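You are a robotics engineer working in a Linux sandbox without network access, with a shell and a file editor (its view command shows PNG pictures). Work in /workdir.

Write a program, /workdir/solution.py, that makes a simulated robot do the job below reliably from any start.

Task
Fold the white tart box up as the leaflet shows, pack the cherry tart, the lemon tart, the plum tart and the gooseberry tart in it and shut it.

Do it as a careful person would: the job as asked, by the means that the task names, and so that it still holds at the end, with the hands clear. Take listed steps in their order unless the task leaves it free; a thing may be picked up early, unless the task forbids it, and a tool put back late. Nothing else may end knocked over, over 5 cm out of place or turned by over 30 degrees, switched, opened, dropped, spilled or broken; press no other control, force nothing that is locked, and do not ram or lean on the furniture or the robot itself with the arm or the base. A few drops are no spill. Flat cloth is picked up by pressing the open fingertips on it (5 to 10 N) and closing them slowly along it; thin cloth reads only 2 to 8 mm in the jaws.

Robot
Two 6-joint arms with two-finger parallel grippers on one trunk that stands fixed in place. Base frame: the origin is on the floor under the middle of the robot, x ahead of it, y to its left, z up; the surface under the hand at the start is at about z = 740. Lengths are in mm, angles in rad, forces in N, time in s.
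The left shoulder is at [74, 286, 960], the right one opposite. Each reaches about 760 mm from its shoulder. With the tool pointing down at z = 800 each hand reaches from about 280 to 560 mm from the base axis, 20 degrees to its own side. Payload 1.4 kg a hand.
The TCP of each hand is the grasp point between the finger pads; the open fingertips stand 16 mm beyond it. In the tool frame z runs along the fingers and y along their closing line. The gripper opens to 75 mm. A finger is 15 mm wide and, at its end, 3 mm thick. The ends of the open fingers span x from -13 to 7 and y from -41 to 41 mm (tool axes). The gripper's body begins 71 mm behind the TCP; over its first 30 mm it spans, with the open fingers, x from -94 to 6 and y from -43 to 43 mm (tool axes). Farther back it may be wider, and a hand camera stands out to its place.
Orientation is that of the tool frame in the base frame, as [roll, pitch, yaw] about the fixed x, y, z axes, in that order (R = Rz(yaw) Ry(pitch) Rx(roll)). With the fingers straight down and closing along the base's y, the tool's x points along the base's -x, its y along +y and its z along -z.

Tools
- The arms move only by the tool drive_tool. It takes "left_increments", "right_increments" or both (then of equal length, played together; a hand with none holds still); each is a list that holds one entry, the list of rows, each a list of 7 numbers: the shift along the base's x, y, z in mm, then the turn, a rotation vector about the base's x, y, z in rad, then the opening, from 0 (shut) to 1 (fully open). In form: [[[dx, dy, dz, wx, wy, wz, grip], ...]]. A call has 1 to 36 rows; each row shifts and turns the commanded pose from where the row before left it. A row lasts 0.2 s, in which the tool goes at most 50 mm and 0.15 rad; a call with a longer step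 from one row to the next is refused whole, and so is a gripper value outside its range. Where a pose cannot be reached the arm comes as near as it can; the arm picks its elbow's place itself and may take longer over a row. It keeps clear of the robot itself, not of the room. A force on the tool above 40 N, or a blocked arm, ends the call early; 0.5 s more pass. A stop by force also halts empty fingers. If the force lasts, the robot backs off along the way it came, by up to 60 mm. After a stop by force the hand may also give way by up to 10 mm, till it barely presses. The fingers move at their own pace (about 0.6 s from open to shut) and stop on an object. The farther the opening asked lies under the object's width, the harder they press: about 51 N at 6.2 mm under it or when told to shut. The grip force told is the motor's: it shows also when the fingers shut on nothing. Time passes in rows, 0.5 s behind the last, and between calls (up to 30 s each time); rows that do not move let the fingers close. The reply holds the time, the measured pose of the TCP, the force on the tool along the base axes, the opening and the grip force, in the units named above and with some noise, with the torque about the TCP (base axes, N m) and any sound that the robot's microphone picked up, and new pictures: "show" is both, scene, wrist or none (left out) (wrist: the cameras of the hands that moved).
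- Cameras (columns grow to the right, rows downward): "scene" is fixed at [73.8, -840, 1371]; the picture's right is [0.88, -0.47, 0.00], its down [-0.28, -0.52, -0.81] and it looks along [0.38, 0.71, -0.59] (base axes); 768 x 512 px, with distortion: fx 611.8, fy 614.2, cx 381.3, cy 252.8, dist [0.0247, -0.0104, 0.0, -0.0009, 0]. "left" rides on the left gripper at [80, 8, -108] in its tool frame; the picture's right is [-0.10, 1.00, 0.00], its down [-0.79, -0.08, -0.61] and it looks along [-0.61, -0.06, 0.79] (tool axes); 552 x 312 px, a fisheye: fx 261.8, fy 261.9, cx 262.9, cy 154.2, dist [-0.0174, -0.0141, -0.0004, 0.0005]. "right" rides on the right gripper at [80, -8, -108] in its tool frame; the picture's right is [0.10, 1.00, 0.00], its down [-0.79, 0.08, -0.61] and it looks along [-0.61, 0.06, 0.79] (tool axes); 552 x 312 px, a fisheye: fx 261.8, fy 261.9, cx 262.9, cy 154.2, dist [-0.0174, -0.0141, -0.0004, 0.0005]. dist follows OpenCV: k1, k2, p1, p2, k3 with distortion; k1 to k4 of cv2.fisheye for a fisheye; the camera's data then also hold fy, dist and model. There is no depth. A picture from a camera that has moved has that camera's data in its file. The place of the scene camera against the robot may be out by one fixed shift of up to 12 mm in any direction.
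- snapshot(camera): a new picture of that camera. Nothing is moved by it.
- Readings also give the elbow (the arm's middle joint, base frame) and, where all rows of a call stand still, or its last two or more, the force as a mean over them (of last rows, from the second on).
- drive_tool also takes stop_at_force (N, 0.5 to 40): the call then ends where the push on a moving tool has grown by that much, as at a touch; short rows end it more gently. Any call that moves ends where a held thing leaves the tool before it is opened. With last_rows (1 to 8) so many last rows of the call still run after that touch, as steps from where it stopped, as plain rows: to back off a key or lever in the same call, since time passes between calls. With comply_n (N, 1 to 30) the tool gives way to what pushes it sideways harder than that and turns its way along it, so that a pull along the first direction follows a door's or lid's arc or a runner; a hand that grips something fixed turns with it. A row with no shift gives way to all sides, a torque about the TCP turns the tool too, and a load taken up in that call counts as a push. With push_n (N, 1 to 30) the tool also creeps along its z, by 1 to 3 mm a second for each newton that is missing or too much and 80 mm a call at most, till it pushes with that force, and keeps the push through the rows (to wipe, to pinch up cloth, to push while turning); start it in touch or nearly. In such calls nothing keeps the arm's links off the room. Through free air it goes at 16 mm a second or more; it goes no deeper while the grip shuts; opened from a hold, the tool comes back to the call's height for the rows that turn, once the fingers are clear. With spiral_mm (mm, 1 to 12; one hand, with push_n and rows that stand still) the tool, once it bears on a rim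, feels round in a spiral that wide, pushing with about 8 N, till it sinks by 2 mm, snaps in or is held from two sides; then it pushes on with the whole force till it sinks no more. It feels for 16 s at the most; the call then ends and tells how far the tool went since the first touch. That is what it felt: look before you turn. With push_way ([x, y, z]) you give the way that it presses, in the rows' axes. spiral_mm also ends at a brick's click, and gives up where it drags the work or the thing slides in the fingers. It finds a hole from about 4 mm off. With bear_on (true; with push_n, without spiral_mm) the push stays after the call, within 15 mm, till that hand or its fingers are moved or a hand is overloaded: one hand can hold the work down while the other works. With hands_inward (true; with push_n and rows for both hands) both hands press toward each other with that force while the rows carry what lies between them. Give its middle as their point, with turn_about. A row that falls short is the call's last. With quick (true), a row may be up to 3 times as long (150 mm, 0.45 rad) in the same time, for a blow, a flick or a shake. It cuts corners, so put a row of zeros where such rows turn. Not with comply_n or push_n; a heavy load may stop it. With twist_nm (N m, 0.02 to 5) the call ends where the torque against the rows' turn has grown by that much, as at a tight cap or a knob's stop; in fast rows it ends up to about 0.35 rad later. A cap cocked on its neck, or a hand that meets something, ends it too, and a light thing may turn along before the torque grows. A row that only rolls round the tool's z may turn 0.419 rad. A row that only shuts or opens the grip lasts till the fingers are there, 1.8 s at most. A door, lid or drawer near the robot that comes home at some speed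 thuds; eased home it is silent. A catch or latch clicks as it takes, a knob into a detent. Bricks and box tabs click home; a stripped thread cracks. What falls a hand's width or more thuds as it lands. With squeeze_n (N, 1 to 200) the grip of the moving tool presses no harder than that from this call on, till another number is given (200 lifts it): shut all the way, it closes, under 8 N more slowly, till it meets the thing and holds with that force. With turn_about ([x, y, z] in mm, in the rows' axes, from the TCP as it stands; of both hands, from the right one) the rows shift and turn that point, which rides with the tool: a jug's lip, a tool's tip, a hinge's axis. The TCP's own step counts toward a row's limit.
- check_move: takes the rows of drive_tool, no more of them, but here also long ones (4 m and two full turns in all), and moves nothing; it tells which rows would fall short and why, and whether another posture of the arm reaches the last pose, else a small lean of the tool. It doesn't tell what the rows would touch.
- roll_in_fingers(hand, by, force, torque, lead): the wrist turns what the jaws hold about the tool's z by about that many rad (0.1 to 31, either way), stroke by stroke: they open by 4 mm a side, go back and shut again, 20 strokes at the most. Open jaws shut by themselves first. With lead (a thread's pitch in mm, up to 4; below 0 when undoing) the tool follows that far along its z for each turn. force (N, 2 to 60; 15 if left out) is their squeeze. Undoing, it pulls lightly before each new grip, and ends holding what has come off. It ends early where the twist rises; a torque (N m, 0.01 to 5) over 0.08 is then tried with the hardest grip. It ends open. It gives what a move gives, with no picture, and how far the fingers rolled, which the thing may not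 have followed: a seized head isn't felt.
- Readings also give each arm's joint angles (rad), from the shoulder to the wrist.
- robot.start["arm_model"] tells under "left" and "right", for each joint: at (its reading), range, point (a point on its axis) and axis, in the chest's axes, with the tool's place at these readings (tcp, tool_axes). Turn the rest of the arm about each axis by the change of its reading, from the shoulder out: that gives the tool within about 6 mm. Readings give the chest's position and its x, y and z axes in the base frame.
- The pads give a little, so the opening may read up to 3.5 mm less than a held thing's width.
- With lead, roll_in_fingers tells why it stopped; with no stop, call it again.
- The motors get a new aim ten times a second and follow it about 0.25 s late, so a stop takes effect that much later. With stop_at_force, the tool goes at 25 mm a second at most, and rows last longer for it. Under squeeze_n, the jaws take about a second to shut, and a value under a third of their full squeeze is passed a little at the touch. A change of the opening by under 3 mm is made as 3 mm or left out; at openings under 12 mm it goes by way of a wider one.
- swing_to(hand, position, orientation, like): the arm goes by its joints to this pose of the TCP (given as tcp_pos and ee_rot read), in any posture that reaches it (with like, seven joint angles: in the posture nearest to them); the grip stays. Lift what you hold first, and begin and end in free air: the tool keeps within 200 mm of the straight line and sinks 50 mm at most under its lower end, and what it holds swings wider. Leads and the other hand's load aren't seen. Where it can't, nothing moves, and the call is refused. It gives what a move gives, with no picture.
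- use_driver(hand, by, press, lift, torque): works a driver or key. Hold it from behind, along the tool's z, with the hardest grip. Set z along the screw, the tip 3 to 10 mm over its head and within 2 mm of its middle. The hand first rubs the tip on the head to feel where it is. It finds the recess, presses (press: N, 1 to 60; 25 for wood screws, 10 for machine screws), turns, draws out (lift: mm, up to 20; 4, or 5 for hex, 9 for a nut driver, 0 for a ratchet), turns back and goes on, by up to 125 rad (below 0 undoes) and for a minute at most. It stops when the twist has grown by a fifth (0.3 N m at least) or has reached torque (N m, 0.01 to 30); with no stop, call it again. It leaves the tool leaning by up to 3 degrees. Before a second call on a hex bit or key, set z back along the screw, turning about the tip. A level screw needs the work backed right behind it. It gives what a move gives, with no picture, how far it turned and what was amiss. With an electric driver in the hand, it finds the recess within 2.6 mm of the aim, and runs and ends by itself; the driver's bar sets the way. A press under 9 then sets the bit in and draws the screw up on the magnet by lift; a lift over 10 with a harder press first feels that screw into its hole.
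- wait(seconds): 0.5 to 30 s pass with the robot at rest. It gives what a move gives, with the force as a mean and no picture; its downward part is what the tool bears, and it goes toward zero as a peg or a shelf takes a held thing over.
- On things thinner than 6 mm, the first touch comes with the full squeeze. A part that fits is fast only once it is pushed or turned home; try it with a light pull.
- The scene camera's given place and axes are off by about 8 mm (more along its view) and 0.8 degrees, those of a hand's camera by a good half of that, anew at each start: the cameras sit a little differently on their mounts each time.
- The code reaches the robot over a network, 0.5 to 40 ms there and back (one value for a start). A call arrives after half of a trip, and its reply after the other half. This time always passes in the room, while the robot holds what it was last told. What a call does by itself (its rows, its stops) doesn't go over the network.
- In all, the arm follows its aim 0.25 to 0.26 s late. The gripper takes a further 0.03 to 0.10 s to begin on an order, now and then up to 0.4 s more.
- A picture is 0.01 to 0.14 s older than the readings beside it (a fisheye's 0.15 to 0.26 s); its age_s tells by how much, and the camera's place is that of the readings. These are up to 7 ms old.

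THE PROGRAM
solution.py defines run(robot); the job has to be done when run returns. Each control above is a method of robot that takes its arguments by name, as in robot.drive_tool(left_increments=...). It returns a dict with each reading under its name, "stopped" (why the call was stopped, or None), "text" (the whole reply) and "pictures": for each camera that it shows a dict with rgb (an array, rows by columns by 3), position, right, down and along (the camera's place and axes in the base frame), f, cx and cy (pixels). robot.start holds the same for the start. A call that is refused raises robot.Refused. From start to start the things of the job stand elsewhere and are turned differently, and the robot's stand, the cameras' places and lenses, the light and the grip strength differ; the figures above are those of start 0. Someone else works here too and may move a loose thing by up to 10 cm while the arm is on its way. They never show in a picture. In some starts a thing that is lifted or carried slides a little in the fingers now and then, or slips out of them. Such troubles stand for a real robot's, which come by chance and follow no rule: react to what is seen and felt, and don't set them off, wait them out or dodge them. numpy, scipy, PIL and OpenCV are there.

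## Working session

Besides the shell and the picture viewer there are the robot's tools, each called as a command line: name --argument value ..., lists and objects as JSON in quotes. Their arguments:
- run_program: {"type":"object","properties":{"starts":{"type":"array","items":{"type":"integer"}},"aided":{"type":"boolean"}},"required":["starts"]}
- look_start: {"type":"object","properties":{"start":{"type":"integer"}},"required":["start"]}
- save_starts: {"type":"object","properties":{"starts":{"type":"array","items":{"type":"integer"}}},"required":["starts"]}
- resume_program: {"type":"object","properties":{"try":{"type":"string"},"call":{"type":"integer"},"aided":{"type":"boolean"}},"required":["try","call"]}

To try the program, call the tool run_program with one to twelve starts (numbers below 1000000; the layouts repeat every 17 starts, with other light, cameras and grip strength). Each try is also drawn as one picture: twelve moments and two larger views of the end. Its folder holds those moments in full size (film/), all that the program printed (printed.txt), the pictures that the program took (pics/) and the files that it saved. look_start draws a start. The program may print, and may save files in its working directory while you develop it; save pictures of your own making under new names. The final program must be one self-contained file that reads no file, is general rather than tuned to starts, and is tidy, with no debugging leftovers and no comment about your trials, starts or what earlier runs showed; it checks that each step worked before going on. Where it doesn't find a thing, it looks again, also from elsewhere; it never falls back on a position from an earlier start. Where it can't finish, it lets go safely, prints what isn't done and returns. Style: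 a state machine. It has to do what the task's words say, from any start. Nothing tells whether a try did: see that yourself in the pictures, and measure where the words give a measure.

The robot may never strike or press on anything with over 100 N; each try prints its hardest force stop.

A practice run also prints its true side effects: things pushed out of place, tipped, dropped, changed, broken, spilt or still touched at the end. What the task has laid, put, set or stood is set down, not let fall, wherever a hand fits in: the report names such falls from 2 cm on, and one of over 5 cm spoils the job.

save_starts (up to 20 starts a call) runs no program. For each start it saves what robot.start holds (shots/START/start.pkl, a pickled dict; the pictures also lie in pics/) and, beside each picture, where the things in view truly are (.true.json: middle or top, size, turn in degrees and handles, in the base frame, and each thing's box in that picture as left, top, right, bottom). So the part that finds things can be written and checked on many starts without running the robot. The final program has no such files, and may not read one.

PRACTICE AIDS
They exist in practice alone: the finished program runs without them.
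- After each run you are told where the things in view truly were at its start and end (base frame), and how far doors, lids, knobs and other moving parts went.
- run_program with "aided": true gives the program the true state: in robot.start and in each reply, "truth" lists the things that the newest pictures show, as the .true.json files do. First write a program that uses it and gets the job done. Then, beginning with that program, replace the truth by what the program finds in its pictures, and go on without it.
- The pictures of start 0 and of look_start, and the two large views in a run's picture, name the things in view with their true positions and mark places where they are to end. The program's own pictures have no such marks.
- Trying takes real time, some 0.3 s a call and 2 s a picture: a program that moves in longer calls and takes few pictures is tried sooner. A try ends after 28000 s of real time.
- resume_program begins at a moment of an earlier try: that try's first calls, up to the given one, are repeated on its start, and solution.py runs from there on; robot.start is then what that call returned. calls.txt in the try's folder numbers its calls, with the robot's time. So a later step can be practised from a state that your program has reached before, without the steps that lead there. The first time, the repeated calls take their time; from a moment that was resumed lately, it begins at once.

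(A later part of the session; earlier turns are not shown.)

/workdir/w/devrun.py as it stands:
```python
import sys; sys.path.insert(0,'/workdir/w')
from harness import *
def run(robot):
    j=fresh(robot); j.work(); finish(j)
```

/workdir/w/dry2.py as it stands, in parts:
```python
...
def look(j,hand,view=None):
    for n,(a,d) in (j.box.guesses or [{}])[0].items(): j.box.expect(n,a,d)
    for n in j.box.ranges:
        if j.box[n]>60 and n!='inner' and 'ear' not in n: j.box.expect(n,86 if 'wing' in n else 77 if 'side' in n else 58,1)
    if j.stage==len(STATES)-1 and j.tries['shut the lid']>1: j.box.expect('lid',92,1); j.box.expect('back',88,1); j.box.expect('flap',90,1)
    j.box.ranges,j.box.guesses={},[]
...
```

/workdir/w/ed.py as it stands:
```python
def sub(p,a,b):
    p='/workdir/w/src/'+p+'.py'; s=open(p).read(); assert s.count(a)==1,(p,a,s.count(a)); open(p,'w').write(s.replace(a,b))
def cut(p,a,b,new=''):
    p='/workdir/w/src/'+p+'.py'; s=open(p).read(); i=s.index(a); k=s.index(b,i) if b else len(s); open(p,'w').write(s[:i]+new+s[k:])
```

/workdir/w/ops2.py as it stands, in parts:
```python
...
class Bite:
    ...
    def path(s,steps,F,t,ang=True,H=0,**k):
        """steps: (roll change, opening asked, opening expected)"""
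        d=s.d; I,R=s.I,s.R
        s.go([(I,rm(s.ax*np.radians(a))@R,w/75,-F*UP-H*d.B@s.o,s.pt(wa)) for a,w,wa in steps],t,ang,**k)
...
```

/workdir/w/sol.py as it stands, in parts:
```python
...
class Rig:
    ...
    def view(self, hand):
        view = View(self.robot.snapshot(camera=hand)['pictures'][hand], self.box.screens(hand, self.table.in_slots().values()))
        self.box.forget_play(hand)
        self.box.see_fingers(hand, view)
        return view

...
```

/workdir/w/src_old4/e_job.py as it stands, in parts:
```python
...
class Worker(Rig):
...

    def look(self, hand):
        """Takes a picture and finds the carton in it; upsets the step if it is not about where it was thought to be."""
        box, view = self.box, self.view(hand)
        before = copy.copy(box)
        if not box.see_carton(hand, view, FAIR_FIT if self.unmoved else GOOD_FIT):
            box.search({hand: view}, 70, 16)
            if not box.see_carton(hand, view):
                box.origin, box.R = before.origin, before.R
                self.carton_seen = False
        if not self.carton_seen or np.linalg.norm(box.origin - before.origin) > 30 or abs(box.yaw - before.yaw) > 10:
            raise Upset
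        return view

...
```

```bash
cd /workdir/w; cat src/e_job.py
```

```text
# ---------------------------------------------------------------- planning and looking

def gap(a, b):
    """The least distance between the hulls of the two arms, each in several postures."""
    return (cdist(a.reshape(-1, 3), b.reshape(-1, 3))
            - np.tile(HULL_RADIUS, len(a))[:, None] - np.tile(HULL_RADIUS, len(b))).min()


def beyond(*parts):
    return np.linalg.norm(np.maximum(parts, 0), axis=0)


CARD_SQUEEZE, TART_SQUEEZE = 28, 3
TRAVEL_HEIGHTS, CARRY_HEIGHTS = (110, 165, 220, 275), (48, 85)
APPROACHES = ([[spot] for spot in ((0, 150), (90, 150), (-90, 150), (150, 30), (-150, 30), (175, -30))]
              + [[(u, -250), (u, v)] for u in (150, 175, 200, 225) for v in (-90, -20)])
CARTON_LOOKOUTS = ((400, 190), (340, 230), (440, 170))
TABLE_LOOKOUTS = ((350, 200, -10, -20), (260, 300, 0, -20), (450, 380, 0, 20), (400, 230, -10, 0),
                  (350, 420, 15, -20), (480, 250, 0, 30), (380, 300, -25, 10))


class Worker(Rig):
    """Chooses among plans, travels between them, and looks for the carton and the tarts."""

    def __init__(self, robot):
        super().__init__(robot)
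        self.carton_seen = False
        self.cramped = False
        self.unmoved = False
        self.rounds = 0

    def clearance(self, arm, hulls, touched=(), tart=None):
        """The least distance from an arm in these postures to its shoulder, the leaflet, the tarts and the carton."""
        x, y, z = np.moveaxis(hulls, -1, 0)
        gaps = [self.table.from_leaflet(hulls) + 15,
                beyond(np.hypot(x - arm.root[0], y - arm.root[1]) - 62, 860 - z) + 99 * (HULL_LINK > 0),
                z - TABLE + 99 * (HULL[:, 5] != 0) + 8]
        gaps += [beyond(np.hypot(x - foot[0], y - foot[1]) - TART_RADIUS, z - foot[2] - TART_HEIGHT) + 6
                 for name, foot in self.table.feet().items() if name != tart]
        return min((np.array(gaps) - HULL_RADIUS).min(), self.box.gap(hulls, touched))

    def room(self, plan):
        """The least margin, roughly in mm, that a plan keeps to the arm's limits and to what is around."""
        arm, least, hulls, told = self.arms[plan.hand], 40, [], []
        for way in plan.ways():
            q, torque, room = arm.solve(way)
            pins = way.force[2] < -4 and way.at[2] < TABLE + 15
            least = min(least, room, way.at[0] - self.table.edge - 3 if pins else room)
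            if least < 0:
                return least
            hulls.append(arm.hull(q, way.opening))
            told += [arm.hull(arm.told(q, torque), way.opening)] if torque.any() else []
        plan.hulls = np.array(hulls + told)
        trunk = beyond(plan.hulls[..., 0] - 170, np.abs(plan.hulls[..., 2] - 825) - 40) - HULL_RADIUS
        return min(least, trunk.min(), self.clearance(arm, np.array(hulls), plan.touched, getattr(plan, 'tart', None)))

    def ranked(self, plans):
        return sorted((x for x in ((self.room(p), p) for p in plans) if x[0] > 0), key=lambda x: -x[0])

    def accept(self, options, enough):
        """The best option of the first group that has one with room enough, or else the best of all."""
        most, best = 0, None
        for group in options:
            most, best = max([(most, best)] + list(group), key=lambda x: x[0])
            if most > enough:
                break
        if not best:
            self.cramped = True
            raise Upset
        return best

    def choose(self, groups, enough=12):
        return self.accept((self.ranked(group) for group in groups), enough)

    def choose_pair(self, helpers, groups, enough=12):
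        """Plans for a helping hand and a working hand that leave room for each other."""
        helping = functools.cache(lambda hand: self.ranked(helpers(hand)))
        return self.accept(([(min(room, spare, gap(helper.hulls, plan.hulls)), (helper, plan))
                             for room, plan in self.ranked(group)[:6] for spare, helper in helping(other(plan.hand))]
                            for group in groups), enough)

    def above(self, hand, way, height):
        """The way point lifted to a height, and drawn back as far as the arm needs for that."""
        way = way._replace(at=way.at + Z * max(0, TABLE + height - way.at[2]), force=np.zeros(3))
        inward = unit((self.arms[hand].root - way.at) * (1, 1, 0))
        for back, lean in sorted(itertools.product(range(0, 130, 10), range(0, 41, 4)), key=lambda x: x[0] + 3 * x[1]):
            drawn = way._replace(at=way.at + back * inward, R=turn(np.cross(Z, inward), lean) @ way.R)
            if self.arms[hand].solve(drawn)[2] > 6:
                return drawn
        return way

    def passage(self, hand, start, goal):
        """The two ends of a swing that is high enough to clear the carton."""
        arm, options = self.arms[hand], []
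        for height in TRAVEL_HEIGHTS:
            ends = [self.above(hand, way, height) for way in (start, goal)]
            hulls = [arm.hull(q, OPEN) for q in np.linspace(*(arm.solve(way)[0] for way in ends), 14)]
            options.append((self.box.gap(np.array(hulls), ()), ends))
            if options[-1][0] > 32:
                break
        return max(options, key=lambda x: x[0])[1]

    def go(self, goals):
        now = {h: self.arms[h].here(goals[h].point) for h in goals}
        if any(np.linalg.norm(now[h].at - g.at) > 45 or np.linalg.norm(rotvec(now[h].R @ g.R.T)) > 0.5
               for h, g in goals.items()):
            ends = {h: self.passage(h, now[h], g) for h, g in goals.items()}
            self.follow({h: [ends[h][0]] for h in goals})
            self.swing({h: ends[h][1] for h in goals})
        laden = any(arm.holding for arm in self.arms.values())
        self.follow({h: [g, g] for h, g in goals.items()}, squeeze_n=TART_SQUEEZE if laden else 200)

    def routes(self, hand, goal, height):
        """Routes at this height: to a place on the table, or to the carton's side and only there up and over it."""
        start = self.arms[hand].here(goal.point)
        low = lambda way: self.above(hand, way._replace(at=way.at * (1, 1, 0)), height)
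        if not self.in_carton(goal.at):
            yield Route(hand, [start, low(start), low(goal), goal])
        for spots, yaw in itertools.product(APPROACHES, range(-90, 121, 30)):
            vias = [low(start._replace(at=self.box.at(*spot, 0), R=turn(Z, yaw) @ start.R)) for spot in spots]
            yield Route(hand, [start, low(start), *vias, self.above(hand, vias[-1], goal.at[2] - TABLE - 25), goal])

    def carry(self, hand, goal):
        """Takes a tart along low over the table, by the shortest route that keeps it off the carton and the others."""
        things = np.vstack([self.box.marks()] + [foot + 25 * Z for foot in self.table.feet().values()])
        away = np.r_[[42] * len(OWNER), [60] * len(self.table.feet())]
        for height in CARRY_HEIGHTS * (not self.in_carton(self.arms[hand].tcp)):
            for route in sorted(self.routes(hand, goal, height), key=lambda route: route.length):
                if ((cdist([way.at for way in route.ways()], things) > away).all() and self.room(route) > 5
                        and self.box.gap(route.hulls, ()) > 12):
                    return self.follow({hand: route.corners})

    def park(self, *hands):
        goals = {h: Way(vec(290, 400 * arm.side, 960), ori(0, 10), OPEN) for h, arm in self.arms.items()
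                 if h in hands and (arm.tcp[2] < 950 or arm.tcp[1] * arm.side < 350)}
        if goals:
            self.go(goals)

    def open_up(self, *hands):
        """Opens the jaws where they are, so that they take no card along."""
        self.follow({h: [self.arms[h].here()._replace(opening=max(AJAR, self.arms[h].asked))] * 4 for h in hands})

    def withdraw(self):
        """Lifts the hands off whatever they are at."""
        self.open_up(*HANDS)
        self.follow({h: [self.above(h, arm.here(), 110)] for h, arm in self.arms.items()})

    def release(self, plan, step=12):
        """Takes a hand off its work, whatever stops it on the way."""
        if not self.follow({plan.hand: plan.leave}, step=step):
            self.open_up(plan.hand)
            self.back_off({plan.hand: plan.leave[-1]})

    def back_off(self, goals):
        """Takes hands that were stopped into free air, and finds out where their commands stand."""
        self.swing(goals)
        self.settle(goals)

    def lookout(self, hand, x, y, yaw, pitch):
        arm = self.arms[hand]
        for height in (200, 250, 300):
            way = self.above(hand, Way(vec(x, y, TABLE), ori(yaw * arm.side, pitch), OPEN), height)
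            if self.box.gap(arm.hull(arm.solve(way)[0], OPEN)[None], ()) > 60:
                break
        return way

    def look(self, hand, view=None):
        """Finds the carton in a picture; upsets the step if it is not about where it was thought to be."""
        box, view = self.box, view or self.view(hand)
        before = copy.copy(box)
        if not box.see_carton(hand, view, FAIR_FIT if self.unmoved else GOOD_FIT):
            box.search({hand: view}, 70, 16)
            if not box.see_carton(hand, view, CLEAR_FIT):
                box.origin, box.R = before.origin, before.R
                self.carton_seen = False
        if not self.carton_seen or np.linalg.norm(box.origin - before.origin) > 30 or abs(box.yaw - before.yaw) > 10:
            raise Upset
        return view

    def survey(self, reach, twist):
        """Finds the carton anew, from high up and with every hand that is free."""
        box, arms = self.box, {h: arm for h, arm in self.arms.items() if not arm.holding}
        for x, y in CARTON_LOOKOUTS:
            self.go({h: self.lookout(h, x, box.at(0, -60, 0)[1] + y * arm.side, -10, 0) for h, arm in arms.items()})
            views, before = {h: self.view(h) for h in arms}, copy.copy(box)
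            box.search(views, reach, twist)
            self.carton_seen = any([box.see_carton(h, views[h]) for h in arms])
            if self.carton_seen:
                self.unmoved = np.linalg.norm(box.origin - before.origin) < 8 and abs(box.yaw - before.yaw) < 3
                return self.park(*arms)
            box.origin, box.R = before.origin, before.R
        raise Trouble('the carton is not to be seen')

    def find_tarts(self, chart=False):
        """Looks over the table from more and more places, until all tarts that are not packed have been seen."""
        table, best = self.table, {}
        wanted = [name for name in FILLINGS if name not in self.table.packed]
        aside, self.rounds = (0, 1, -1)[self.rounds % 3], self.rounds + 1
        for count, (x, y, yaw, pitch) in enumerate(TABLE_LOOKOUTS):
            self.go({h: self.lookout(h, x, (y + 45 * abs(aside)) * a.side, yaw + 20 * aside, pitch)
                     for h, a in self.arms.items()})
            for hand in HANDS:
                view = self.view(hand)
                if chart:
                    table.chart(hand, view)
                for name in wanted:
                    foot, score = table.match(hand, view, name, vec(480, 0, TABLE), 620)
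                    if score > best.get(name, (0.4,))[0]:
                        best[name] = score, foot
            if count >= 3 * chart and len(best) == len(wanted) and min(score for score, _ in best.values()) > 0.65:
                break
        table.tarts = {name: foot for name, (_, foot) in best.items()}
        self.park(*HANDS)

    def spot_tart(self, hand, name):
        """Finds a tart near its known place in a new picture; gives how far it was from there."""
        table, view = self.table, self.view(hand)
        before = table.tarts.pop(name)
        foot, score = table.match(hand, view, name, before, 130)
        shift = np.linalg.norm(foot - before)
        if score < (0.15 if shift < 25 else 0.4):
            raise Upset
        table.tarts[name] = foot
        return shift

    def in_carton(self, foot):
        return np.abs((foot - self.box.origin) @ self.box.R)[:2].max() < 75

    def count_packed(self, hand, view):
        """Notes which tarts stand in their slots, and where the others in the carton are.

        They may stand farther from their slots once no more room is needed for another.
        """
        box, table, spots = self.box, self.table, {}
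        for name in FILLINGS:
            foot, score = table.match(hand, view, name, box.at(0, 0, CARD), 75)
            if score > 0.28 and self.in_carton(foot):
                table.packed.pop(name, None)
                table.tarts[name], spots[name] = foot, (foot - box.origin) @ box.R
        for name, spot in spots.items():
            if cdist([spot], SLOTS).min() < (12 if len(spots) == len(FILLINGS) else 9):
                table.packed[name] = spot
                del table.tarts[name]
```

```bash
cd /workdir/w; cat src/f_steps.py
```

```text
# ---------------------------------------------------------------- the steps

DRAG_SHARE = 0.6
LOCKED = {'front': (90, 2), 'rim': (81, 2), 'inner': (99, 2), 'near side': (89, 2), 'far side': (89, 2),
          'near front ear': (90, 2), 'far front ear': (90, 2)}
SPRUNG = [{'front': (front, 6), 'rim': (rim, 3), 'inner': (inner, 6)}
          for front in (18, 34, 52) for rim, inner in ((3, 33), (5, 58), (36, 72))]
LID_POSES = [{'back': (87, 2), 'lid': (85, 4), 'flap': (93, 3)}] + [
    {'back': (back, 7), 'lid': (lid, 7), 'flap': (flap, 8)}
    for back in (28, 44, 60, 75) for lid in (14, 30, 46, 62) for flap in (50, 78)]


class Folder(Worker):
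    """The steps of the job. Each makes one attempt, and tells whether the step is seen to be done."""

    def __init__(self, robot):
        super().__init__(robot)
        self.goal = None
        self.bite, self.bitten, self.topped_up = None, Counter(), Counter()
        self.presses = self.lid_presses = 0
        self.grasp_pitch = 0

    def find_things(self):
        box = self.box
        self.survey(200, 44)
        for hand, v in (('right', -150), ('left', 20)):
            self.park(other(hand))
            for yaw, height in ((25, 110), (-15, 60)):
                way = Way(box.at(-30, v, height), box.R @ ori(yaw * self.arms[hand].side, 10), OPEN)
                self.go({hand: self.above(hand, way, height)})
                box.see_carton(hand, self.view(hand))
        self.find_tarts(chart=True)
        nearest = np.clip(self.table.edge + 88, 369, 416)
        self.goal = min((vec(nearest + x, y, TABLE) for x in range(0, 34, 11) for y in range(-25, 36, 15)), key=self.drawback)
        return True

    def needs_drag(self, goal):
        """The blank is still flat, and lies too far off for a side to be raised."""
        origin = self.box.origin
        return (not handles(self.box) and np.linalg.norm((goal - origin)[:2]) > 45
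                and (origin[0] > 495 or self.cramped or self.bitten.total() > 8))

    def sweep(self, goal):
        """The carton's edges on its way to a place, where it stands square to the robot. A drag does not turn it."""
        box, unturned = self.box, DRAG_SHARE * self.needs_drag(goal)
        return np.array([box.moved(k * (goal - box.origin), -np.interp(k, (unturned, 1), (0, box.yaw))).marks()
                         for k in np.linspace(0, 1, 12)])

    def in_the_way(self, goal):
        sweep = self.sweep(goal)
        away = lambda foot: np.linalg.norm(sweep - foot, axis=2).min(1) - TART_RADIUS
        return [name for name, foot in self.table.tarts.items()
                if not self.in_carton(foot) and (away(foot)[-1] < 30 or away(foot)[2:].min() < 8)]

    def drawback(self, goal):
        """What speaks against working at a place: the arms' reach, the leaflet and the tarts."""
        return (abs(goal[0] - 380) / 15 + max(0, goal[0] - 402) / 5 + abs(goal[1] - 5) / 30 + len(self.in_the_way(goal))
                + max(0, 50 - self.table.from_leaflet(self.sweep(goal)[-1]).min()) / 8)

    def misplaced(self):
        if not handles(self.box):
            return self.needs_drag(self.goal)
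        off = np.linalg.norm((self.goal - self.box.origin)[:2]) + 2.5 * abs(self.box.yaw)
        return off > (8 if self.cramped else 42) or bool(self.cramped and self.in_the_way(self.goal))

    def grip_card(self, plan, ways, **pace):
        """Shuts the jaws on a panel. If there is none between them, the folds that it hangs on are in doubt."""
        hand, box = plan.hand, self.box
        self.settle({hand: plan.near})
        self.follow({hand: ways}, squeeze_n=CARD_SQUEEZE, **pace)
        if plan.panel and not 1 < self.arms[hand].opening < 8:
            self.follow({hand: [plan.near] * 3 + [plan.hover]}, step=12)
            for fold in FOLDS:
                if fold.index in PANELS[plan.panel].chain and not (self.locked() and fold.name in LOCKED):
                    box.expect(fold.name, box[fold.name], 10, (max(box[fold.name] - 45, 0), 105))
            raise Upset

    def lead(self, plan, seconds):
        """Takes a panel in the jaws, leads it on, and holds it there till its crease has set."""
        self.grip_card(plan, plan.take)
        self.follow({plan.hand: plan.work}, step=10)
        self.robot.wait(seconds=seconds)
        self.release(plan)

    def move_carton(self):
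        """Sets aside a tart that is in the way or, once none is, slides the carton to its place."""
        for name in self.in_the_way(self.goal)[:1]:
            return self.move_tart(name, self.asides)
        return self.carry_carton() if handles(self.box) else self.drag_blank()

    def drag_blank(self):
        box = self.box
        shift = DRAG_SHARE * (self.goal - box.origin) * (1, 1, 0)
        plan = self.choose(drags(box, shift))
        hand = plan.hand
        self.park(other(hand))
        self.go({hand: plan.hover._replace(opening=OPEN)})
        self.look(hand)
        plan = Drag(box, shift, *plan.variant)
        self.grip_card(plan, plan.take, step=6)
        self.push_along(hand, plan.work, 11)
        box.origin = box.origin + shift - self.arms[hand].shortfall(plan.work[-1])[0] * (1, 1, 0)
        self.release(plan)
        box.loosen(shift=10, yaw=4)
        self.cramped = False
        self.look(hand)

    def carry_carton(self):
        box = self.box
        plan = self.choose(carries(box, self.goal))
        hand = plan.hand
        self.park(other(hand))
        self.go({hand: plan.hover})
        self.look(hand)
        plan = Carry(box, self.goal, *plan.variant)
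        self.follow({hand: [plan.hover, blend(plan.near, plan.hover, 0.6)]})
        self.grip_card(plan, plan.take)
        self.follow({hand: plan.work}, step=10, twist=0.04)
        self.settle({hand: plan.work[-1]})
        self.release(plan, 15)
        box.origin, box.R = self.goal + (box.origin[2] - TABLE) * Z, turn(Z, -box.yaw) @ box.R
        box.loosen(shift=8, yaw=4, folds=1)
        self.cramped = False
        self.look(hand)

    def crease(self, names, wanted):
        """Bites a panel over, unless it already stands up by itself.

        A bite that gains nothing gives way to another, and a panel that stays just short is let be in the end.
        """
        box, plan = self.box, self.bite
        plan = Bite(box, plan.name, *plan.variant) if plan and plan.name in names else None
        fresh = lambda plan: self.bitten[plan.attempt] < 3
        if not plan or self.room(plan) < 12 or not fresh(plan):
            plan = self.choose(filter(fresh, group) for group in bites(box, [plan.name] if plan else names))
        self.bite, name, hand = plan, plan.name, plan.hand
        self.park(other(hand))
        self.go({hand: plan.hover})
        self.look(hand)
        start = reach_and_bend(box, name)[1]
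        if start > wanted - 2 * self.topped_up[name, wanted]:
            return True
        plan = Bite(box, name, *plan.variant)
        if self.room(plan) < 0:
            return False
        self.bitten[plan.attempt] += 1
        self.topped_up[name, wanted] += start > wanted - 8
        self.follow({hand: [plan.hover]})
        self.settle({hand: plan.near})
        bent = self.follow({hand: plan.land}, step=8) and self.follow({hand: plan.work}, step=8, squeeze_n=plan.squeeze)
        if bent and (plan.reached > 120 or name == 'rim'):
            self.robot.wait(seconds=25)
        if not (bent and self.follow({hand: plan.leave}, step=10, squeeze_n=200)):
            self.back_off({hand: plan.leave[-1]})
        box.loosen(shift=5, yaw=2, folds=0.5)
        rest = max(start, rest_angle(plan.reached))
        if name == 'rim':
            box.expect('rim', 0.1 * rest, 3)
            box.expect('inner', 0.9 * rest, 8, (-3, 0.9 * rest + 18))
        else:
            box.expect(name, rest, 10, (max(start - 27, 0), rest + 18))
        return False

    def raise_side(self, name):
        return self.box[name] > 78 and not self.box.ranges or self.crease([name], 78)

    @contextlib.contextmanager
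    def team_up(self, helpers, groups):
        """One hand presses the carton down, and the other comes to where its work begins."""
        box, (hold, plan) = self.box, self.choose_pair(helpers, groups)
        self.park(plan.hand)
        self.go({hold.hand: hold.hover})
        self.look(hold.hand)
        hold, stood = type(hold)(box, *hold.variant), {name: box[name] for name in hold.touched}
        self.follow({hold.hand: [hold.hover, blend(hold.near, hold.hover, 0.55)]})
        self.grip_card(hold, hold.take, step=6, twist=0.05)
        for name in stood:
            box.expect(name, 90, 2)
        try:
            self.go({plan.hand: plan.hover})
            yield hold, plan
        finally:
            self.release(hold, 15)
            box.loosen(shift=3, yaw=1.5, folds=1)
            for name, angle in stood.items():
                box.expect(name, angle, 3)

    def fold_ear(self, name):
        box = self.box
        if box[name] > 80 and not box.ranges:
            return True
        places = {'left': (40, 112, 170), 'right': (-40, -120, -230)}
        with self.team_up(lambda hand: holds(box, hand, places[hand]), ear_twists(box, name)) as (_, plan):
            hand = plan.hand
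            self.look(hand)
            plan = EarTwist(box, name, *plan.variant)
            self.follow({hand: [plan.hover, plan.near._replace(at=plan.near.at + 30 * Z)]})
            self.lead(plan, 20)
        box.expect(name, 85, 10, (0, 110))
        self.look(hand)
        self.topped_up[name] += 1
        return box[name] > 83 - 3 * self.topped_up[name]

    def lift(self, wall, places):
        """Raises a wall by a panel that hangs on it."""
        box = self.box
        with self.team_up(lambda hand: holds(box, hand, places, 15), lifts(box, wall)) as (_, plan):
            hand = plan.hand
            self.look(hand)
            plan = Lift(box, wall, *plan.variant)
            self.follow({hand: [plan.hover, blend(plan.near, plan.hover, 0.55)]})
            self.lead(plan, 15)
        return plan

    def raise_front(self):
        box = self.box
        if box['front'] < 20:
            rest, inner = self.lift('front', (-30, -50)).rest, box['inner']
            box.guesses = [{'front': (front, 4), 'rim': (box['rim'], 2), 'inner': (bent, 6)} for front, bent in (
                (rest, min(inner, 0.4 * inner + 32)), (rest / 2, inner), (box['front'], inner))]
            self.view_front()
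        return box['front'] >= 20

    def view_front(self):
        """Looks at the front wall from outside and above, where its three folds can be told apart."""
        box = self.box
        self.park('right')
        self.go({'left': self.above('left', Way(box.at(-50, 185, 0), box.R @ turn(X, -42) @ ori(0, -5), OPEN), 100)})
        self.look('left')

    def crease_back(self):
        box = self.box
        if box['back'] < 10:
            plan = self.lift('back', (20, 35))
            wing = plan.panel
            box.expect('back', plan.rest, 8, (0, 48))
            box.expect(wing, box[wing], 8, (box[wing] - 24, box[wing] + 9))
            self.look(plan.hand)
        return box['back'] >= 10

    def lock_front(self):
        """The side that leans out more is held upright, which gives the front wall a firm stop."""
        box = self.box
        if self.locked():
            return True
        sides = [name for name in SIDES if box[name] < min(box[side] for side in SIDES) + 1.5]
        with self.team_up(lambda hand: braces(box, sides, hand), wall_rolls(box)) as (brace, plan):
            hand = plan.hand
            self.look(hand)
            plan = WallRoll(box, *plan.variant)
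            if not (self.roll_wall(plan) and self.follow({brace.hand: [brace.ease]}) and self.press_tabs(plan)):
                self.open_up(hand)
                self.back_off({hand: plan.leave[-1]})
        if self.clicks > 1:
            box.guesses = [LOCKED]
            self.look(hand)
        else:
            box.guesses = [LOCKED] + SPRUNG
            self.view_front()
        return self.locked()

    def locked(self):
        """The front wall stands by itself, and its tabs have clicked or will go no deeper."""
        return self.box['front'] > 80 and (self.clicks > 1 or self.presses > 2)

    def roll_wall(self, plan):
        """Rolls the inner wall down and pinches it, again and again until the hand has sunk right over the wall."""
        hand = plan.hand
        if plan.stand:
            self.clicks = self.presses = 0
        self.follow({hand: [plan.hover._replace(opening=45)] * 2})
        self.settle({hand: plan.near})
        going = self.push_along(hand, plan.stand, 12, squeeze_n=CARD_SQUEEZE)
        for first in (0, 1, 1, 1):
            going = going and self.push_along(hand, plan.roll[first:], 18) and self.insist({hand: plan.pinch}, step=8)
            if self.arms[hand].shortfall(plan.pinch[0])[0][2] > -9:
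                break
        return going

    def press_tabs(self, plan):
        """Presses on the rim while the jaws ease their hold on the walls, until both tabs have clicked."""
        hand = plan.hand
        self.presses += 1
        going = self.insist({hand: plan.tilt}, step=8, twist=0.06)
        for way in plan.press:
            if going and self.clicks < 2:
                going = self.insist({hand: [way] * 5})
        return going and self.insist({hand: plan.tilt[:1]}) and self.insist({hand: plan.leave}, step=12, squeeze_n=200)

    def raise_lid(self):
        box = self.box
        if box['back'] > 34:
            return True
        leaning = lambda hand: [hold for hold in holds(box, hand, (45,), 15) if abs(hold.variant[4]) > 20]
        with self.team_up(leaning, lid_pushes(box, False)) as (_, plan):
            plan = LidPush(box, False, *plan.variant)
            self.follow({plan.hand: [plan.hover, plan.near] + plan.work + [plan.home]}, step=12)
            self.robot.wait(seconds=25)
            self.release(plan, 15)
        box.guesses = [{'back': (back, 7), 'lid': (15, 8)} for back in (44, 54, 32, 18)]
        self.park(plan.hand)
        self.view_inside()
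        return box['back'] > 34

    def view_inside(self):
        self.park('right')
        self.go({'left': self.above('left', Way(self.box.at(10, 30, 0), self.box.R @ ori(-60, 0), OPEN), 135)})
        self.count_packed('left', self.look('left'))

    def asides(self, name, arm, pitch):
        """Ways to set a tart down on bare table, off the carton's path and apart from the other tarts."""
        foot, spots = self.table.tarts[name], self.table.free_spots(50)[::7]
        others = [at for key, at in self.table.tarts.items() if key != name] + [arm.root]
        spots = spots[(cdist(spots, self.sweep(self.goal)[:, ::4].reshape(-1, 3)).min(1) > TART_RADIUS + 55)
                      & (cdist(spots, others).min(1) > 105)]
        reach = np.linalg.norm((spots - arm.root)[:, :2], axis=1)
        cost = np.linalg.norm(spots - foot, axis=1) + 2 * np.maximum(np.abs(reach - 400 - 1.5 * pitch) - 50, 0)
        return [plan for spot in spots[np.argsort(cost)[:30:6]] for plan in grasps(spot, name, arm, pitch, OPEN, (0,))]

    def slots(self, name, arm, pitch):
        """Ways to set a tart down in a slot that no other tart is in."""
        others = [foot for key, foot in self.table.feet().items() if key != name] + [arm.root]
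        feet = [foot for foot in map(self.box.at, SLOTS) if cdist([foot], others).min() > 2 * TART_RADIUS + 1]
        return [plan for foot in feet for plan in boxed_grasps(self.box, foot, name, arm, pitch)]

    def tart_moves(self, name, places):
        """Pairs of a grasp and a way to set the tart down, with the hand as upright as its reach allows.

        A tart that takes a very slanted hand is only brought nearer.
        """
        foot = self.table.tarts[name]
        arm = self.arms['left' if foot[1] > self.box.origin[1] else 'right']
        for pitch in (5, 18, -12, 30, 40, 50, 58):
            takes = self.ranked(boxed_grasps(self.box, foot, name, arm, pitch) if self.in_carton(foot)
                                else grasps(foot, name, arm, pitch, OPEN))
            puts = self.ranked((places if pitch < 45 else self.asides)(name, arm, pitch)) if takes else []
            yield [(min(takes[0][0], room), (takes[0][1], put)) for room, put in puts[:1]]

    def move_tart(self, name, places):
        take, put = self.accept(self.tart_moves(name, places), 14)
        hand, arm, tarts = take.hand, self.arms[take.hand], self.table.tarts
        self.park(other(hand))
        self.go({hand: take.hover})
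        if self.spot_tart(hand, name) > 25:
            return
        take = Grasp(tarts[name], *take.variant)
        self.settle({hand: take.near})
        if take.variant[3] < 35 and self.spot_tart(hand, name) > 12:
            return
        take = Grasp(tarts[name], *take.variant)
        self.follow({hand: [take.near]})
        self.settle({hand: take.down})
        for higher in (3, 6):
            if arm.borne > 2.5:
                self.settle({hand: take.down._replace(at=take.down.at + higher * Z)})
        arm.holding, self.grasp_pitch = name, take.variant[3]
        del tarts[name]
        self.follow({hand: [arm.here()] * 12}, squeeze_n=TART_SQUEEZE)
        self.check_grip(arm)
        self.follow({hand: [take.down._replace(at=take.down.at + 25 * Z)]}, step=12)
        self.set_down(put)

    def check_grip(self, arm):
        """Waits for the jaws to come to rest on the tart; upsets the step if it is not between them."""
        for _ in range(5):
            if 36 < arm.opening < 56 and arm.grip > 0.7:
                return
            self.follow({arm.name: [arm.here()] * 5})
        arm.holding = None
        self.follow({arm.name: [arm.here()._replace(opening=OPEN)] * 4})
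        raise Upset

    def set_down(self, put):
        box, name, hand, arm = self.box, put.tart, put.hand, self.arms[put.hand]
        boxed, spot = self.in_carton(put.foot), (put.foot - box.origin) @ box.R
        self.park(other(hand))
        self.check_grip(arm)
        over = put.hover if boxed else put.near
        self.carry(hand, over)
        self.check_grip(arm)
        self.go({hand: over})
        view = self.look(hand) if boxed else self.view(hand)
        put = Grasp(box.at(spot) if boxed else put.foot, *put.variant, self.grip_point(hand, view))
        self.follow({hand: [put.hover if boxed else put.near]})
        self.settle({hand: put.near})
        self.check_grip(arm)
        self.settle({hand: put.down._replace(at=put.down.at + 6 * Z)})
        self.follow({hand: [put.down] * 3}, step=3)
        if np.linalg.norm(arm.shortfall(put.down)[0]) > 12:
            raise Upset
        arm.holding = None
        self.follow({hand: [put.down] * 4})
        self.follow({hand: [put.near, put.hover]}, step=15)
        self.table.tarts[name] = put.foot
        if boxed:
            self.view_inside()
        else:
            self.spot_tart(hand, name)

    def grip_point(self, hand, view):
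        """Where the middle of the held tart's top is in the tool's frame."""
        arm = self.arms[hand]
        tcp, R = arm.forward(arm.true_joints())[:2]
        foot, score = self.table.match(hand, view, arm.holding, tcp + R @ GRIP - TART_HEIGHT * Z, 24)
        slid = (foot + TART_HEIGHT * Z - tcp) @ R - GRIP
        return GRIP + unit(slid) * max(0, np.linalg.norm(slid) - 4) * (score > 0.5)

    def pack(self):
        """Packs one more tart: first one that stands askew in the carton, then the farthest."""
        tarts = self.table.tarts
        if tarts:
            reach = lambda foot: min(np.linalg.norm(foot - arm.root) for arm in self.arms.values())
            self.move_tart(max(tarts, key=lambda name: (self.in_carton(tarts[name]), reach(tarts[name]))), self.slots)
        return len(self.table.packed) == len(FILLINGS)

    def lid_down(self):
        return self.box['back'] + self.box['lid'] > 160

    def shut(self):
        """Sees from behind how the lid stands; tucks it in if it is open, and else presses it home."""
        box = self.box
        box.guesses = [{}] + LID_POSES
        self.park('left')
        self.go({'right': self.lookout('right', *box.at(20, -250, 0)[:2], -10, 0)})
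        self.look('right')
        self.park('right')
        return self.press_lid() if self.lid_down() else self.tuck_lid()

    def tuck_lid(self):
        box = self.box
        stop, push = self.choose_pair(lambda hand: stops(box, hand), lid_pushes(box, True))
        tuck = self.choose(tucks(box))
        self.go({stop.hand: stop.hover})
        self.look(stop.hand)
        stop, push, tuck = Stop(box, *stop.variant), LidPush(box, True, *push.variant), Tuck(box, *tuck.variant)
        self.follow({stop.hand: [stop.hover, stop.near]})
        self.settle({stop.hand: stop.press})
        self.go({push.hand: push.hover})
        going = (self.follow({push.hand: [push.near] + push.work[:4]}, step=12)
                 and self.push_along(push.hand, push.work[4:] + [push.home], 7))
        self.release(stop, 20)
        if going:
            self.swing({tuck.hand: tuck.hover._replace(at=tuck.hover.at + 50 * box.R @ Y)})
            self.follow({tuck.hand: [tuck.hover]})
            self.settle({tuck.hand: tuck.near})
            backing = lambda way: push.home._replace(force=box.R @ Y * max(0, -way.force @ box.R @ Y - 1))
            all(self.follow({tuck.hand: [way], push.hand: [backing(way)]}, step=6) for way in tuck.work)
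        self.release(push, 15)
        if going:
            self.release(tuck)
        self.follow({h: [self.above(h, arm.here(), 230)] for h, arm in self.arms.items()})
        box.loosen(shift=6, yaw=2, folds=1)
        self.lid_presses = 0

    def press_lid(self):
        box = self.box
        plan = self.choose(lid_presses(box))
        self.go({plan.hand: plan.hover})
        box.guesses = [{'back': (88, 1.5), 'lid': (lid, 3), 'flap': (180 - lid, 3)} for lid in (84, 89, 94)]
        self.look(plan.hand)
        if self.lid_presses and box['back'] + box['lid'] > 179 - 2 * self.lid_presses:
            return True
        plan = LidPress(box, *plan.variant)
        self.follow({plan.hand: [plan.hover, plan.near]})
        self.push_along(plan.hand, plan.work, 12)
        self.robot.wait(seconds=25)
        self.release(plan)
        box.loosen(shift=2, yaw=1)
        self.lid_presses += 1


# ---------------------------------------------------------------- the state machine

# The main line of states: what each is to do, the step with its arguments, and how often it may be tried.
STATES = [('find the things', Folder.find_things, (), 2),
          ('raise a side', Folder.crease, (SIDES, 50), 18),
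          *[('raise the ' + name, Folder.raise_side, (name,), 18) for name in SIDES],
          *[('fold in the ' + name, Folder.fold_ear, (name,), 6) for name in EARS],
          ('crease the inner wall', Folder.crease, (['rim'], 58), 18),
          ('raise the front wall', Folder.raise_front, (), 6),
          ('lock the front wall', Folder.lock_front, (), 6),
          *[('fold the ' + name, Folder.crease, ([name], 83), 18) for name in WINGS],
          ('fold the flap', Folder.crease, (['flap'], 45), 18),
          ('crease the back wall', Folder.crease_back, (), 6),
          ('raise the lid', Folder.raise_lid, (), 5),
          ('pack the tarts', Folder.pack, (), 24),
          ('shut the lid', Folder.shut, (), 14)]
DETOURS = {'find the carton again': 30, 'put the tart down': 8, 'find the tarts': 9, 'bring the carton within reach': 20}


class Job(Folder):
    """Goes through STATES in their order, by way of a detour whenever the carton or a tart is out of place."""

    def __init__(self, robot):
        super().__init__(robot)
        self.stage = 0
        self.tries = Counter()

    def next_state(self):
        carrying = [arm for arm in self.arms.values() if arm.holding]
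        if self.stage and not self.carton_seen:
            return 'find the carton again', Job.survey, (140, 28)
        if carrying:
            return 'put the tart down', Job.put_down, (carrying[0],)
        if self.stage and len(self.table.feet()) < len(FILLINGS):
            return 'find the tarts', Job.seek_tarts, ()
        if self.stage and not (self.box.ranges or self.lid_down()) and self.misplaced():
            return 'bring the carton within reach', Job.move_carton, ()
        return STATES[self.stage][:3]

    def seek_tarts(self):
        if self.box['back'] > 34:
            self.view_inside()
        if len(self.table.feet()) < len(FILLINGS):
            self.find_tarts()

    def put_down(self, arm, anywhere=False):
        """Sets down a tart that is still in the hand: in the carton if that can be done, or else on the table."""
        pitch = self.grasp_pitch
        self.table.tarts[arm.holding] = arm.tcp * (1, 1, 0) + TABLE * Z
        groups = [self.slots, self.asides][anywhere or self.box['back'] < 34 or self.tries['put the tart down'] > 3:]
        put = self.choose(places(arm.holding, arm, pitch) for places in groups)
        del self.table.tarts[arm.holding]
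        self.set_down(put)

    def advance(self):
        name, step, arguments = self.next_state()
        self.tries[name] += 1
        if self.tries[name] > DETOURS.get(name, STATES[self.stage][3]):
            raise Trouble('could not ' + name)
        try:
            if step(self, *arguments) and name not in DETOURS:
                self.stage, self.cramped = self.stage + 1, False
        except Upset:
            self.withdraw()
        self.unmoved &= step is Job.survey

    def work(self):
        try:
            while self.stage < len(STATES):
                self.advance()
            print('The box is folded, packed and shut.')
        except (Trouble, self.robot.Refused) as trouble:
            print('Stopped: %s. Not done: %s.' % (trouble, ', '.join(state[0] for state in STATES[self.stage:])))
        self.withdraw()
        for hand, arm in self.arms.items():
            with contextlib.suppress(Upset):
                if arm.holding:
                    self.put_down(arm, anywhere=True)
            self.park(hand)


def run(robot):
    Job(robot).work()
```

```bash
cd /workdir/w; cat src/a_arm.py src/c_move.py
```

```text
"""Folds the white tart box, packs the four tarts in it and shuts it.

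Lengths are in mm, forces in N, joint angles in rad; tool and fold angles are in degrees.
"""
import contextlib
import copy
import functools
import itertools
from collections import Counter, namedtuple

import cv2
import numpy as np
from scipy.spatial.distance import cdist
from scipy.spatial.transform import Rotation

X, Y, Z = np.eye(3)
TABLE = 740.0
HANDS = ('left', 'right')


class Trouble(Exception):
    """The job cannot go on."""


class Upset(Exception):
    """Things are not as the step in hand took them to be."""


# ---------------------------------------------------------------- geometry

def vec(*v):
    return np.array(v, float)


def unit(v):
    return v / (np.linalg.norm(v, axis=-1, keepdims=True) + 1e-12)


def sin(deg):
    return np.sin(np.radians(deg))


def cos(deg):
    return np.cos(np.radians(deg))


def rot(w):
    return cv2.Rodrigues(np.array(w, float))[0]


def turn(axis, deg):
    return rot(axis * np.radians(deg))


def rotvec(R):
    return Rotation.from_matrix(R).as_rotvec()


def ori(yaw=0, pitch=0, roll=0):
    """Tool axes: fingers down and camera toward -x at zero; pitch leans the hand to the camera's side."""
    return turn(Z, yaw) @ turn(X, roll) @ turn(Y, 180 - pitch)


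def other(hand):
    return HANDS[hand == 'left']


# ---------------------------------------------------------------- the arms

JOINTS = [0, 1, 3, 4, 5, 6]
SERVO = vec(80, 80, 80, 10, 10, 10) * 1000
FLEX = vec(0.05, 0.05, 0.12, 0.07, 0.07, 0.1) / SERVO
FRICTION = vec(3.5, 12, 7.5, 6.5, 7.5, 5.5) / 1000
LEVER = vec(1.5, 2, 1.5, 1, 1, 0.5)
SHOULDER, UPPER, FORE, WRIST, ELBOW_SET = 20.0, 264.0, 252.24, 74.0, 0.2402
WRIST_IN_TOOL = vec(-44.05, 0, -166.3)
OPEN, AJAR = 75.0, 30.0
TIP = vec(0, 0, 16)
PALM = vec(-94, 0, -62)

# Spheres that wrap a hand and forearm: link, centre, radius, and the way they ride with the fingers.
HULL = np.array(
    [(0, x, s * y, z, r, s * ride) for s in (-1, 1) for x, y, z, r, ride in (
        (-3, 2, 10, 7, 1), (-7, 6, -18, 11, 1), (-5, 14, -46, 12, 1), (-35, 8, -42, 12, 1),
        (-90, 25, -62, 7, -1), (2, 33, -76, 6, 1), (-50, 44, -86, 8, 0), (-92, 33, -82, 9, 0))]
    + [(0, -44, 0, -100, 28, 0), (0, -43, 0, -159, 32, 0), (0, 88, 0, -124, 15, 0), (0, 40, 0, -125, 9, 0),
       (1, 72, 0, 0, 32, 0), (1, 13, 0, 4, 31, 0), (2, 0, 8, 8, 48, 0), (2, 0, 70, 50, 31, 0),
       (3, 0, 9, -14, 49, 0), (3, 0, 0, -95, 32, 0), (3, 0, 0, -170, 30, 0)])
HULL_LINK, HULL_RADIUS = HULL[:, 0].astype(int), HULL[:, 4]

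Way = namedtuple('Way', 'at R opening force point', defaults=(np.zeros(3), TIP))
Way.__doc__ = 'The tool with axes R, its own spot `point` at `at`, exerting `force` there.'


class Arm:
    """One arm: its kinematics, what is known of its errors, and what it was last told."""

    def __init__(self, name, start):
        self.name = name
        self.side = 1 if name == 'left' else -1
        self.root = vec(60, 300 * self.side, 960)
        self.limits = np.array(start['arm_model'][name]['range'])[JOINTS]
        self.errors = np.zeros(18)
        self.holding = None
        self.read(start)
        self.let_go()

    def read(self, reply):
        self.q = np.array(reply[self.name + '_joint angles'])[JOINTS]
        self.tcp = np.array(reply[self.name + '_tcp_pos'])
        self.axes = Rotation.from_euler('xyz', reply[self.name + '_ee_rot']).as_matrix()
        self.opening, self.grip = reply[self.name + '_opening'], reply[self.name + '_grip_force']
        self.borne = reply[self.name + '_force'][2]

    def let_go(self):
        """Takes the present readings as the command, as the robot does after a stop."""
        self.command = self.tcp, self.axes
        self.aim = self.q.copy()
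        self.lead = np.zeros(6)
        self.torque = np.zeros(6)
        self.force = np.zeros(3)
        self.asked = min(self.opening, OPEN)

    @property
    def offset(self):
        return self.errors[:6] + self.errors[6:12]

    def true_joints(self):
        return self.q + self.offset - FLEX * self.torque

    def told(self, q, torque):
        """The joint angles to ask for, so that the joints stand at q under these torques."""
        return q - self.offset + (FLEX + 1 / SERVO) * torque

    def forward(self, q):
        """The TCP, the tool's axes, and a point on and the direction of each joint's axis."""
        s = self.side
        out = vec(np.cos(q[0]), -s * np.sin(q[0]), 0)
        across = vec(-out[1], out[0], 0)
        link = lambda a: np.sin(a) * out + np.cos(a) * Z
        shoulder = self.root + SHOULDER * out
        elbow = shoulder + UPPER * link(q[1])
        cuff = elbow + FORE * link(q[1] + q[2] - ELBOW_SET)
        lean = q[1] + q[2] + q[3]
        wrist = cuff + WRIST * link(lean)
        n = link(lean + np.pi / 2)
        z = np.sin(q[4]) * link(lean) - s * np.cos(q[4]) * across
        m = np.cos(q[4]) * s * link(lean) + np.sin(q[4]) * across
        c6, s6 = np.cos(q[5]), s * np.sin(q[5])
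        R = np.array([c6 * n - s6 * m, s6 * n + c6 * m, z]).T
        return (wrist - R @ WRIST_IN_TOOL, R, np.array([self.root, shoulder, elbow, cuff, wrist, wrist]),
                np.array([-s * Z, across, across, across, -s * n, -s * z]))

    def inverse(self, tcp, R):
        """The joint angles for a pose, and the reach that is left over."""
        s = self.side
        w = tcp + R @ WRIST_IN_TOOL - self.root
        a = np.arctan2(w[1], w[0])
        out, across, z = vec(np.cos(a), np.sin(a), 0), vec(-np.sin(a), np.cos(a), 0), R[:, 2]
        lean = np.arctan2(z @ out, z[2]) % (2 * np.pi)
        n = np.cos(lean) * out - np.sin(lean) * Z
        r, h = w @ out - SHOULDER - WRIST * np.sin(lean), w[2] - WRIST * np.cos(lean)
        d = np.hypot(r, h)
        bend = np.arccos(np.clip((d * d - UPPER ** 2 - FORE ** 2) / (2 * UPPER * FORE), -1, 1))
        up = np.arctan2(r, h) - np.arctan2(FORE * np.sin(bend), UPPER + FORE * np.cos(bend))
        q = vec(-s * a, up, bend + ELBOW_SET, lean - up - bend - ELBOW_SET,
                np.arccos(np.clip(-s * z @ across, -1, 1)), s * np.arctan2(n @ R[:, 1], n @ R[:, 0]))
        return q, UPPER + FORE - d

    def solve(self, way):
        """True joint angles and joint torques for a way point, and how far it is from being out of reach."""
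        q, spare = self.inverse(way.at - way.R @ way.point, way.R)
        torque = np.zeros(6)
        if np.any(way.force):
            _, _, points, axes = self.forward(q)
            torque = np.cross(axes, way.at - points) @ way.force
        told = self.told(q, torque)
        low, high = np.minimum(told, q - self.offset + 0.03), np.maximum(told, q - self.offset - 0.03)
        room = min((low - self.limits[:, 0]).min(), (self.limits[:, 1] - high).min(), low[2] - ELBOW_SET - 0.2)
        return q, torque, min(200 * room + min(spare, 0), 100 * (0.52 - np.linalg.norm(torque / SERVO * LEVER)))

    def links(self, q):
        """Origins and axes of the tool, the wrist, the cuff and the forearm."""
        tcp, R, points, axes = self.forward(q)
        pairs = ((self.side * axes[4], R[:, 2]), (axes[3], unit(points[4] - points[3])),
                 (axes[3], unit(points[3] - points[2])))
        return points[[0, 4, 3, 3]] + np.outer([1, 0, 0, 0], tcp - points[0]), \
            np.array([R] + [np.array([x, np.cross(z, x), z]).T for x, z in pairs])

    def hull(self, q, opening):
        origins, frames = self.links(q)
        centres = HULL[:, 1:4] + np.outer(HULL[:, 5], Y) * opening / 2
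        return origins[HULL_LINK] + np.einsum('nij,nj->ni', frames[HULL_LINK], centres)

    def here(self, point=TIP):
        """The way point that the arm is holding."""
        tcp, R = self.forward(self.aim + self.offset)[:2]
        return Way(tcp + R @ point, R, self.asked, self.force, point)

    def shortfall(self, way):
        """How far the tool is from a way point, and the further force that would take it there."""
        tcp, R, points, axes = self.forward(self.true_joints())
        miss = way.at - tcp - R @ way.point
        J = np.cross(axes, way.at - points)
        return miss, np.linalg.solve(J.T @ (J * (FLEX + 1 / SERVO)[:, None]), miss)

    def row(self, way):
        """The drive row that takes the arm on to a way point, with friction and give allowed for."""
        q, self.torque, _ = self.solve(way)
        aim = q - self.offset
        self.lead = np.clip(self.lead + 8 * (aim - self.aim), -FRICTION, FRICTION)
        self.aim, self.force, self.asked = aim, way.force, 0 if self.holding else way.opening
        tcp, R = self.forward(self.told(q, self.torque) + self.lead)[:2]
        row = [*(tcp - self.command[0]), *rotvec(R @ self.command[1].T), np.clip(self.asked / OPEN, 0, 1)]
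        self.command = tcp, R
        return np.array(row)

    def correct(self):
        """Makes up for what the joints fell short of their aim in free air; gives the miss at the fingertips."""
        miss = self.aim - self.q
        wrong = np.abs(miss) > 0.0015
        overshot = np.where(miss * self.lead < 0, 0.4 * miss.clip(-0.008, 0.008), 0)
        self.command = self.forward(self.aim + self.lead - (miss - overshot) * wrong)[:2]
        self.lead = np.where(wrong, np.sign(miss) * FRICTION, self.lead)
        (a, A), (b, B) = self.forward(self.aim)[:2], self.forward(self.q)[:2]
        return np.linalg.norm(a - b + (A - B) @ TIP)


# ---------------------------------------------------------------- moving

def between(a, b, step, twist):
    """How many rows it takes from one way point to the next."""
    return max(1, int(np.ceil(max(
        np.linalg.norm(b.at - a.at) / step, np.linalg.norm(rotvec(b.R @ a.R.T)) / twist,
        np.linalg.norm(b.force - a.force) / 2.5))))


def blend(a, b, share):
    return Way(a.at + (b.at - a.at) * share, rot(rotvec(b.R @ a.R.T) * share) @ a.R, b.opening,
               a.force + (b.force - a.force) * share, b.point)


def by_point(way, point):
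    """The same way point, told by another spot of the tool."""
    return way._replace(at=way.at + way.R @ (point - way.point), point=point)


class Rig:
    """The robot's two arms and cameras."""

    def __init__(self, robot):
        self.robot = robot
        self.arms = {h: Arm(h, robot.start) for h in HANDS}
        self.box = Tracker(self.arms, robot.start)
        self.table = Table(self.box)
        self.clicks = 0
        self.slipped = False

    def take(self, reply):
        for arm in self.arms.values():
            arm.read(reply)
        self.clicks += str(reply.get('heard')).count('click')
        return reply

    def drive(self, ways, **options):
        """Drives one row to each way point; tells whether all were played."""
        rows = {h: [] for h in ways}
        for i in range(max(len(w) for w in ways.values())):
            steps = {h: self.arms[h].row(w[min(i, len(w) - 1)]) for h, w in ways.items()}
            parts = 1 + int(max(max(np.linalg.norm(s[:3]) / 49, np.linalg.norm(s[3:6]) / 0.148) for s in steps.values()))
            for h, step in steps.items():
                rows[h] += [np.r_[step[:6] / parts, step[6]].tolist()] * parts
        for first in range(0, len(rows[h]), 36):
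            calls = {h + '_increments': [rows[h][first:first + 36]] for h in ways}
            reply = self.take(self.robot.drive_tool(**calls, show='none', **options))
            if reply['stopped'] or 'out of reach' in reply['text']:
                self.halt(ways, reply['stopped'])
                return False
        return True

    def halt(self, moving, reason):
        """A stop leaves both hands slack, so one that was pressing takes that up again."""
        pressing = {h: [arm.here()] for h, arm in self.arms.items() if reason and h not in moving and arm.force.any()}
        for h in HANDS if reason else moving:
            self.arms[h].let_go()
        if pressing:
            self.follow(pressing)
        self.slipped = 'left the tool' in str(reason)

    def follow(self, paths, step=30.0, twist=0.11, **options):
        """Takes the hands along straight lines through their way points, in step with each other."""
        rows = {h: [] for h in paths}
        now = {h: self.arms[h].here() for h in paths}
        for i in range(max(len(p) for p in paths.values())):
            goals = {h: p[min(i, len(p) - 1)] for h, p in paths.items()}
            now = {h: by_point(now[h], goals[h].point) for h in paths}
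            count = max(between(now[h], goals[h], step, twist) for h in paths)
            for h in paths:
                rows[h] += [blend(now[h], goals[h], (k + 1) / count) for k in range(count)]
            now = goals
        return self.drive(rows, **options)

    def insist(self, paths, **options):
        """Follows way points, and does so again if it was only the card slipping in the jaws that stopped it."""
        for _ in range(3):
            if self.follow(paths, **options):
                return True
            if not self.slipped:
                break
        return False

    def push_along(self, hand, ways, most, **options):
        """Follows way points against a load, pushing harder, up to `most`, wherever the tool falls short."""
        extra = np.zeros(3)
        for way in ways:
            for _ in range(3):
                force = way.force + extra
                force *= min(1, most / (np.linalg.norm(force) + 1e-6))
                if not self.insist({hand: [way._replace(force=force)]}, step=8, **options):
                    return False
                miss, wanting = self.arms[hand].shortfall(way)
                extra = force - way.force + 0.7 * wanting * min(1, 5 / np.linalg.norm(wanting))
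                if np.linalg.norm(miss) < 5:
                    break
        return True

    def swing(self, goals):
        """Takes the hands to their goals by even turns of the joints."""
        ends = {h: (self.arms[h].aim + self.arms[h].offset, self.arms[h].solve(g)[0]) for h, g in goals.items()}
        pace = vec(0.06, 0.06, 0.07, 0.09, 0.11, 0.11)
        count = 1 + int(max(np.linalg.norm((b - a) / pace) for a, b in ends.values()))
        return self.drive({h: [Way(*self.arms[h].forward(q)[:2], goals[h].opening, point=np.zeros(3))
                               for q in np.linspace(a, b, count + 1)[1:]] for h, (a, b) in ends.items()})

    def view(self, hand):
        view = View(self.robot.snapshot(camera=hand)['pictures'][hand], self.box.screens(hand, self.table.in_slots().values()))
        self.box.forget_play(hand)
        self.box.see_fingers(hand, view)
        return view

    def settle(self, goals):
        """Brings hands that are in free air right to their way points."""
        self.follow({h: [goal] for h, goal in goals.items()})
        for _ in range(3):
            if max([self.arms[h].correct() for h in goals]) < 1.0:
                break
            self.drive({h: [goal] for h, goal in goals.items()})
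```

```bash
cd /workdir/w; export OMP_NUM_THREADS=1 OPENBLAS_NUM_THREADS=1; python - <<'E'
import sys; sys.path.insert(0,'.')
from ed import *
sub('e_job',"def look(self, hand, view=None):","def look(self, hand):")
sub('e_job',"box, view = self.box, view or self.view(hand)","box, view = self.box, self.view(hand)")
E
grep -n "look(" src/*.py | grep -v "look(hand)\|look('\|look(plan.hand)\|look(hold.hand)\|look(stop.hand)"; (time timeout 550 python dry2.py 0 2>&1 | grep -E "!call|NO PLAN|UPSET|Stopped|Error|dry done|NO ROUTE") 2>&1
```

```text
src/e_job.py:169:    def look(self, hand):
0 dry done 658 calls 4886 rows 13 s

real	0m13.990s
user	0m13.749s
sys	0m0.178s
```

```bash
cd /workdir; cp w/devrun.py solution.py; cp -r w/src w/src_old5
```

```text
(no output)
```

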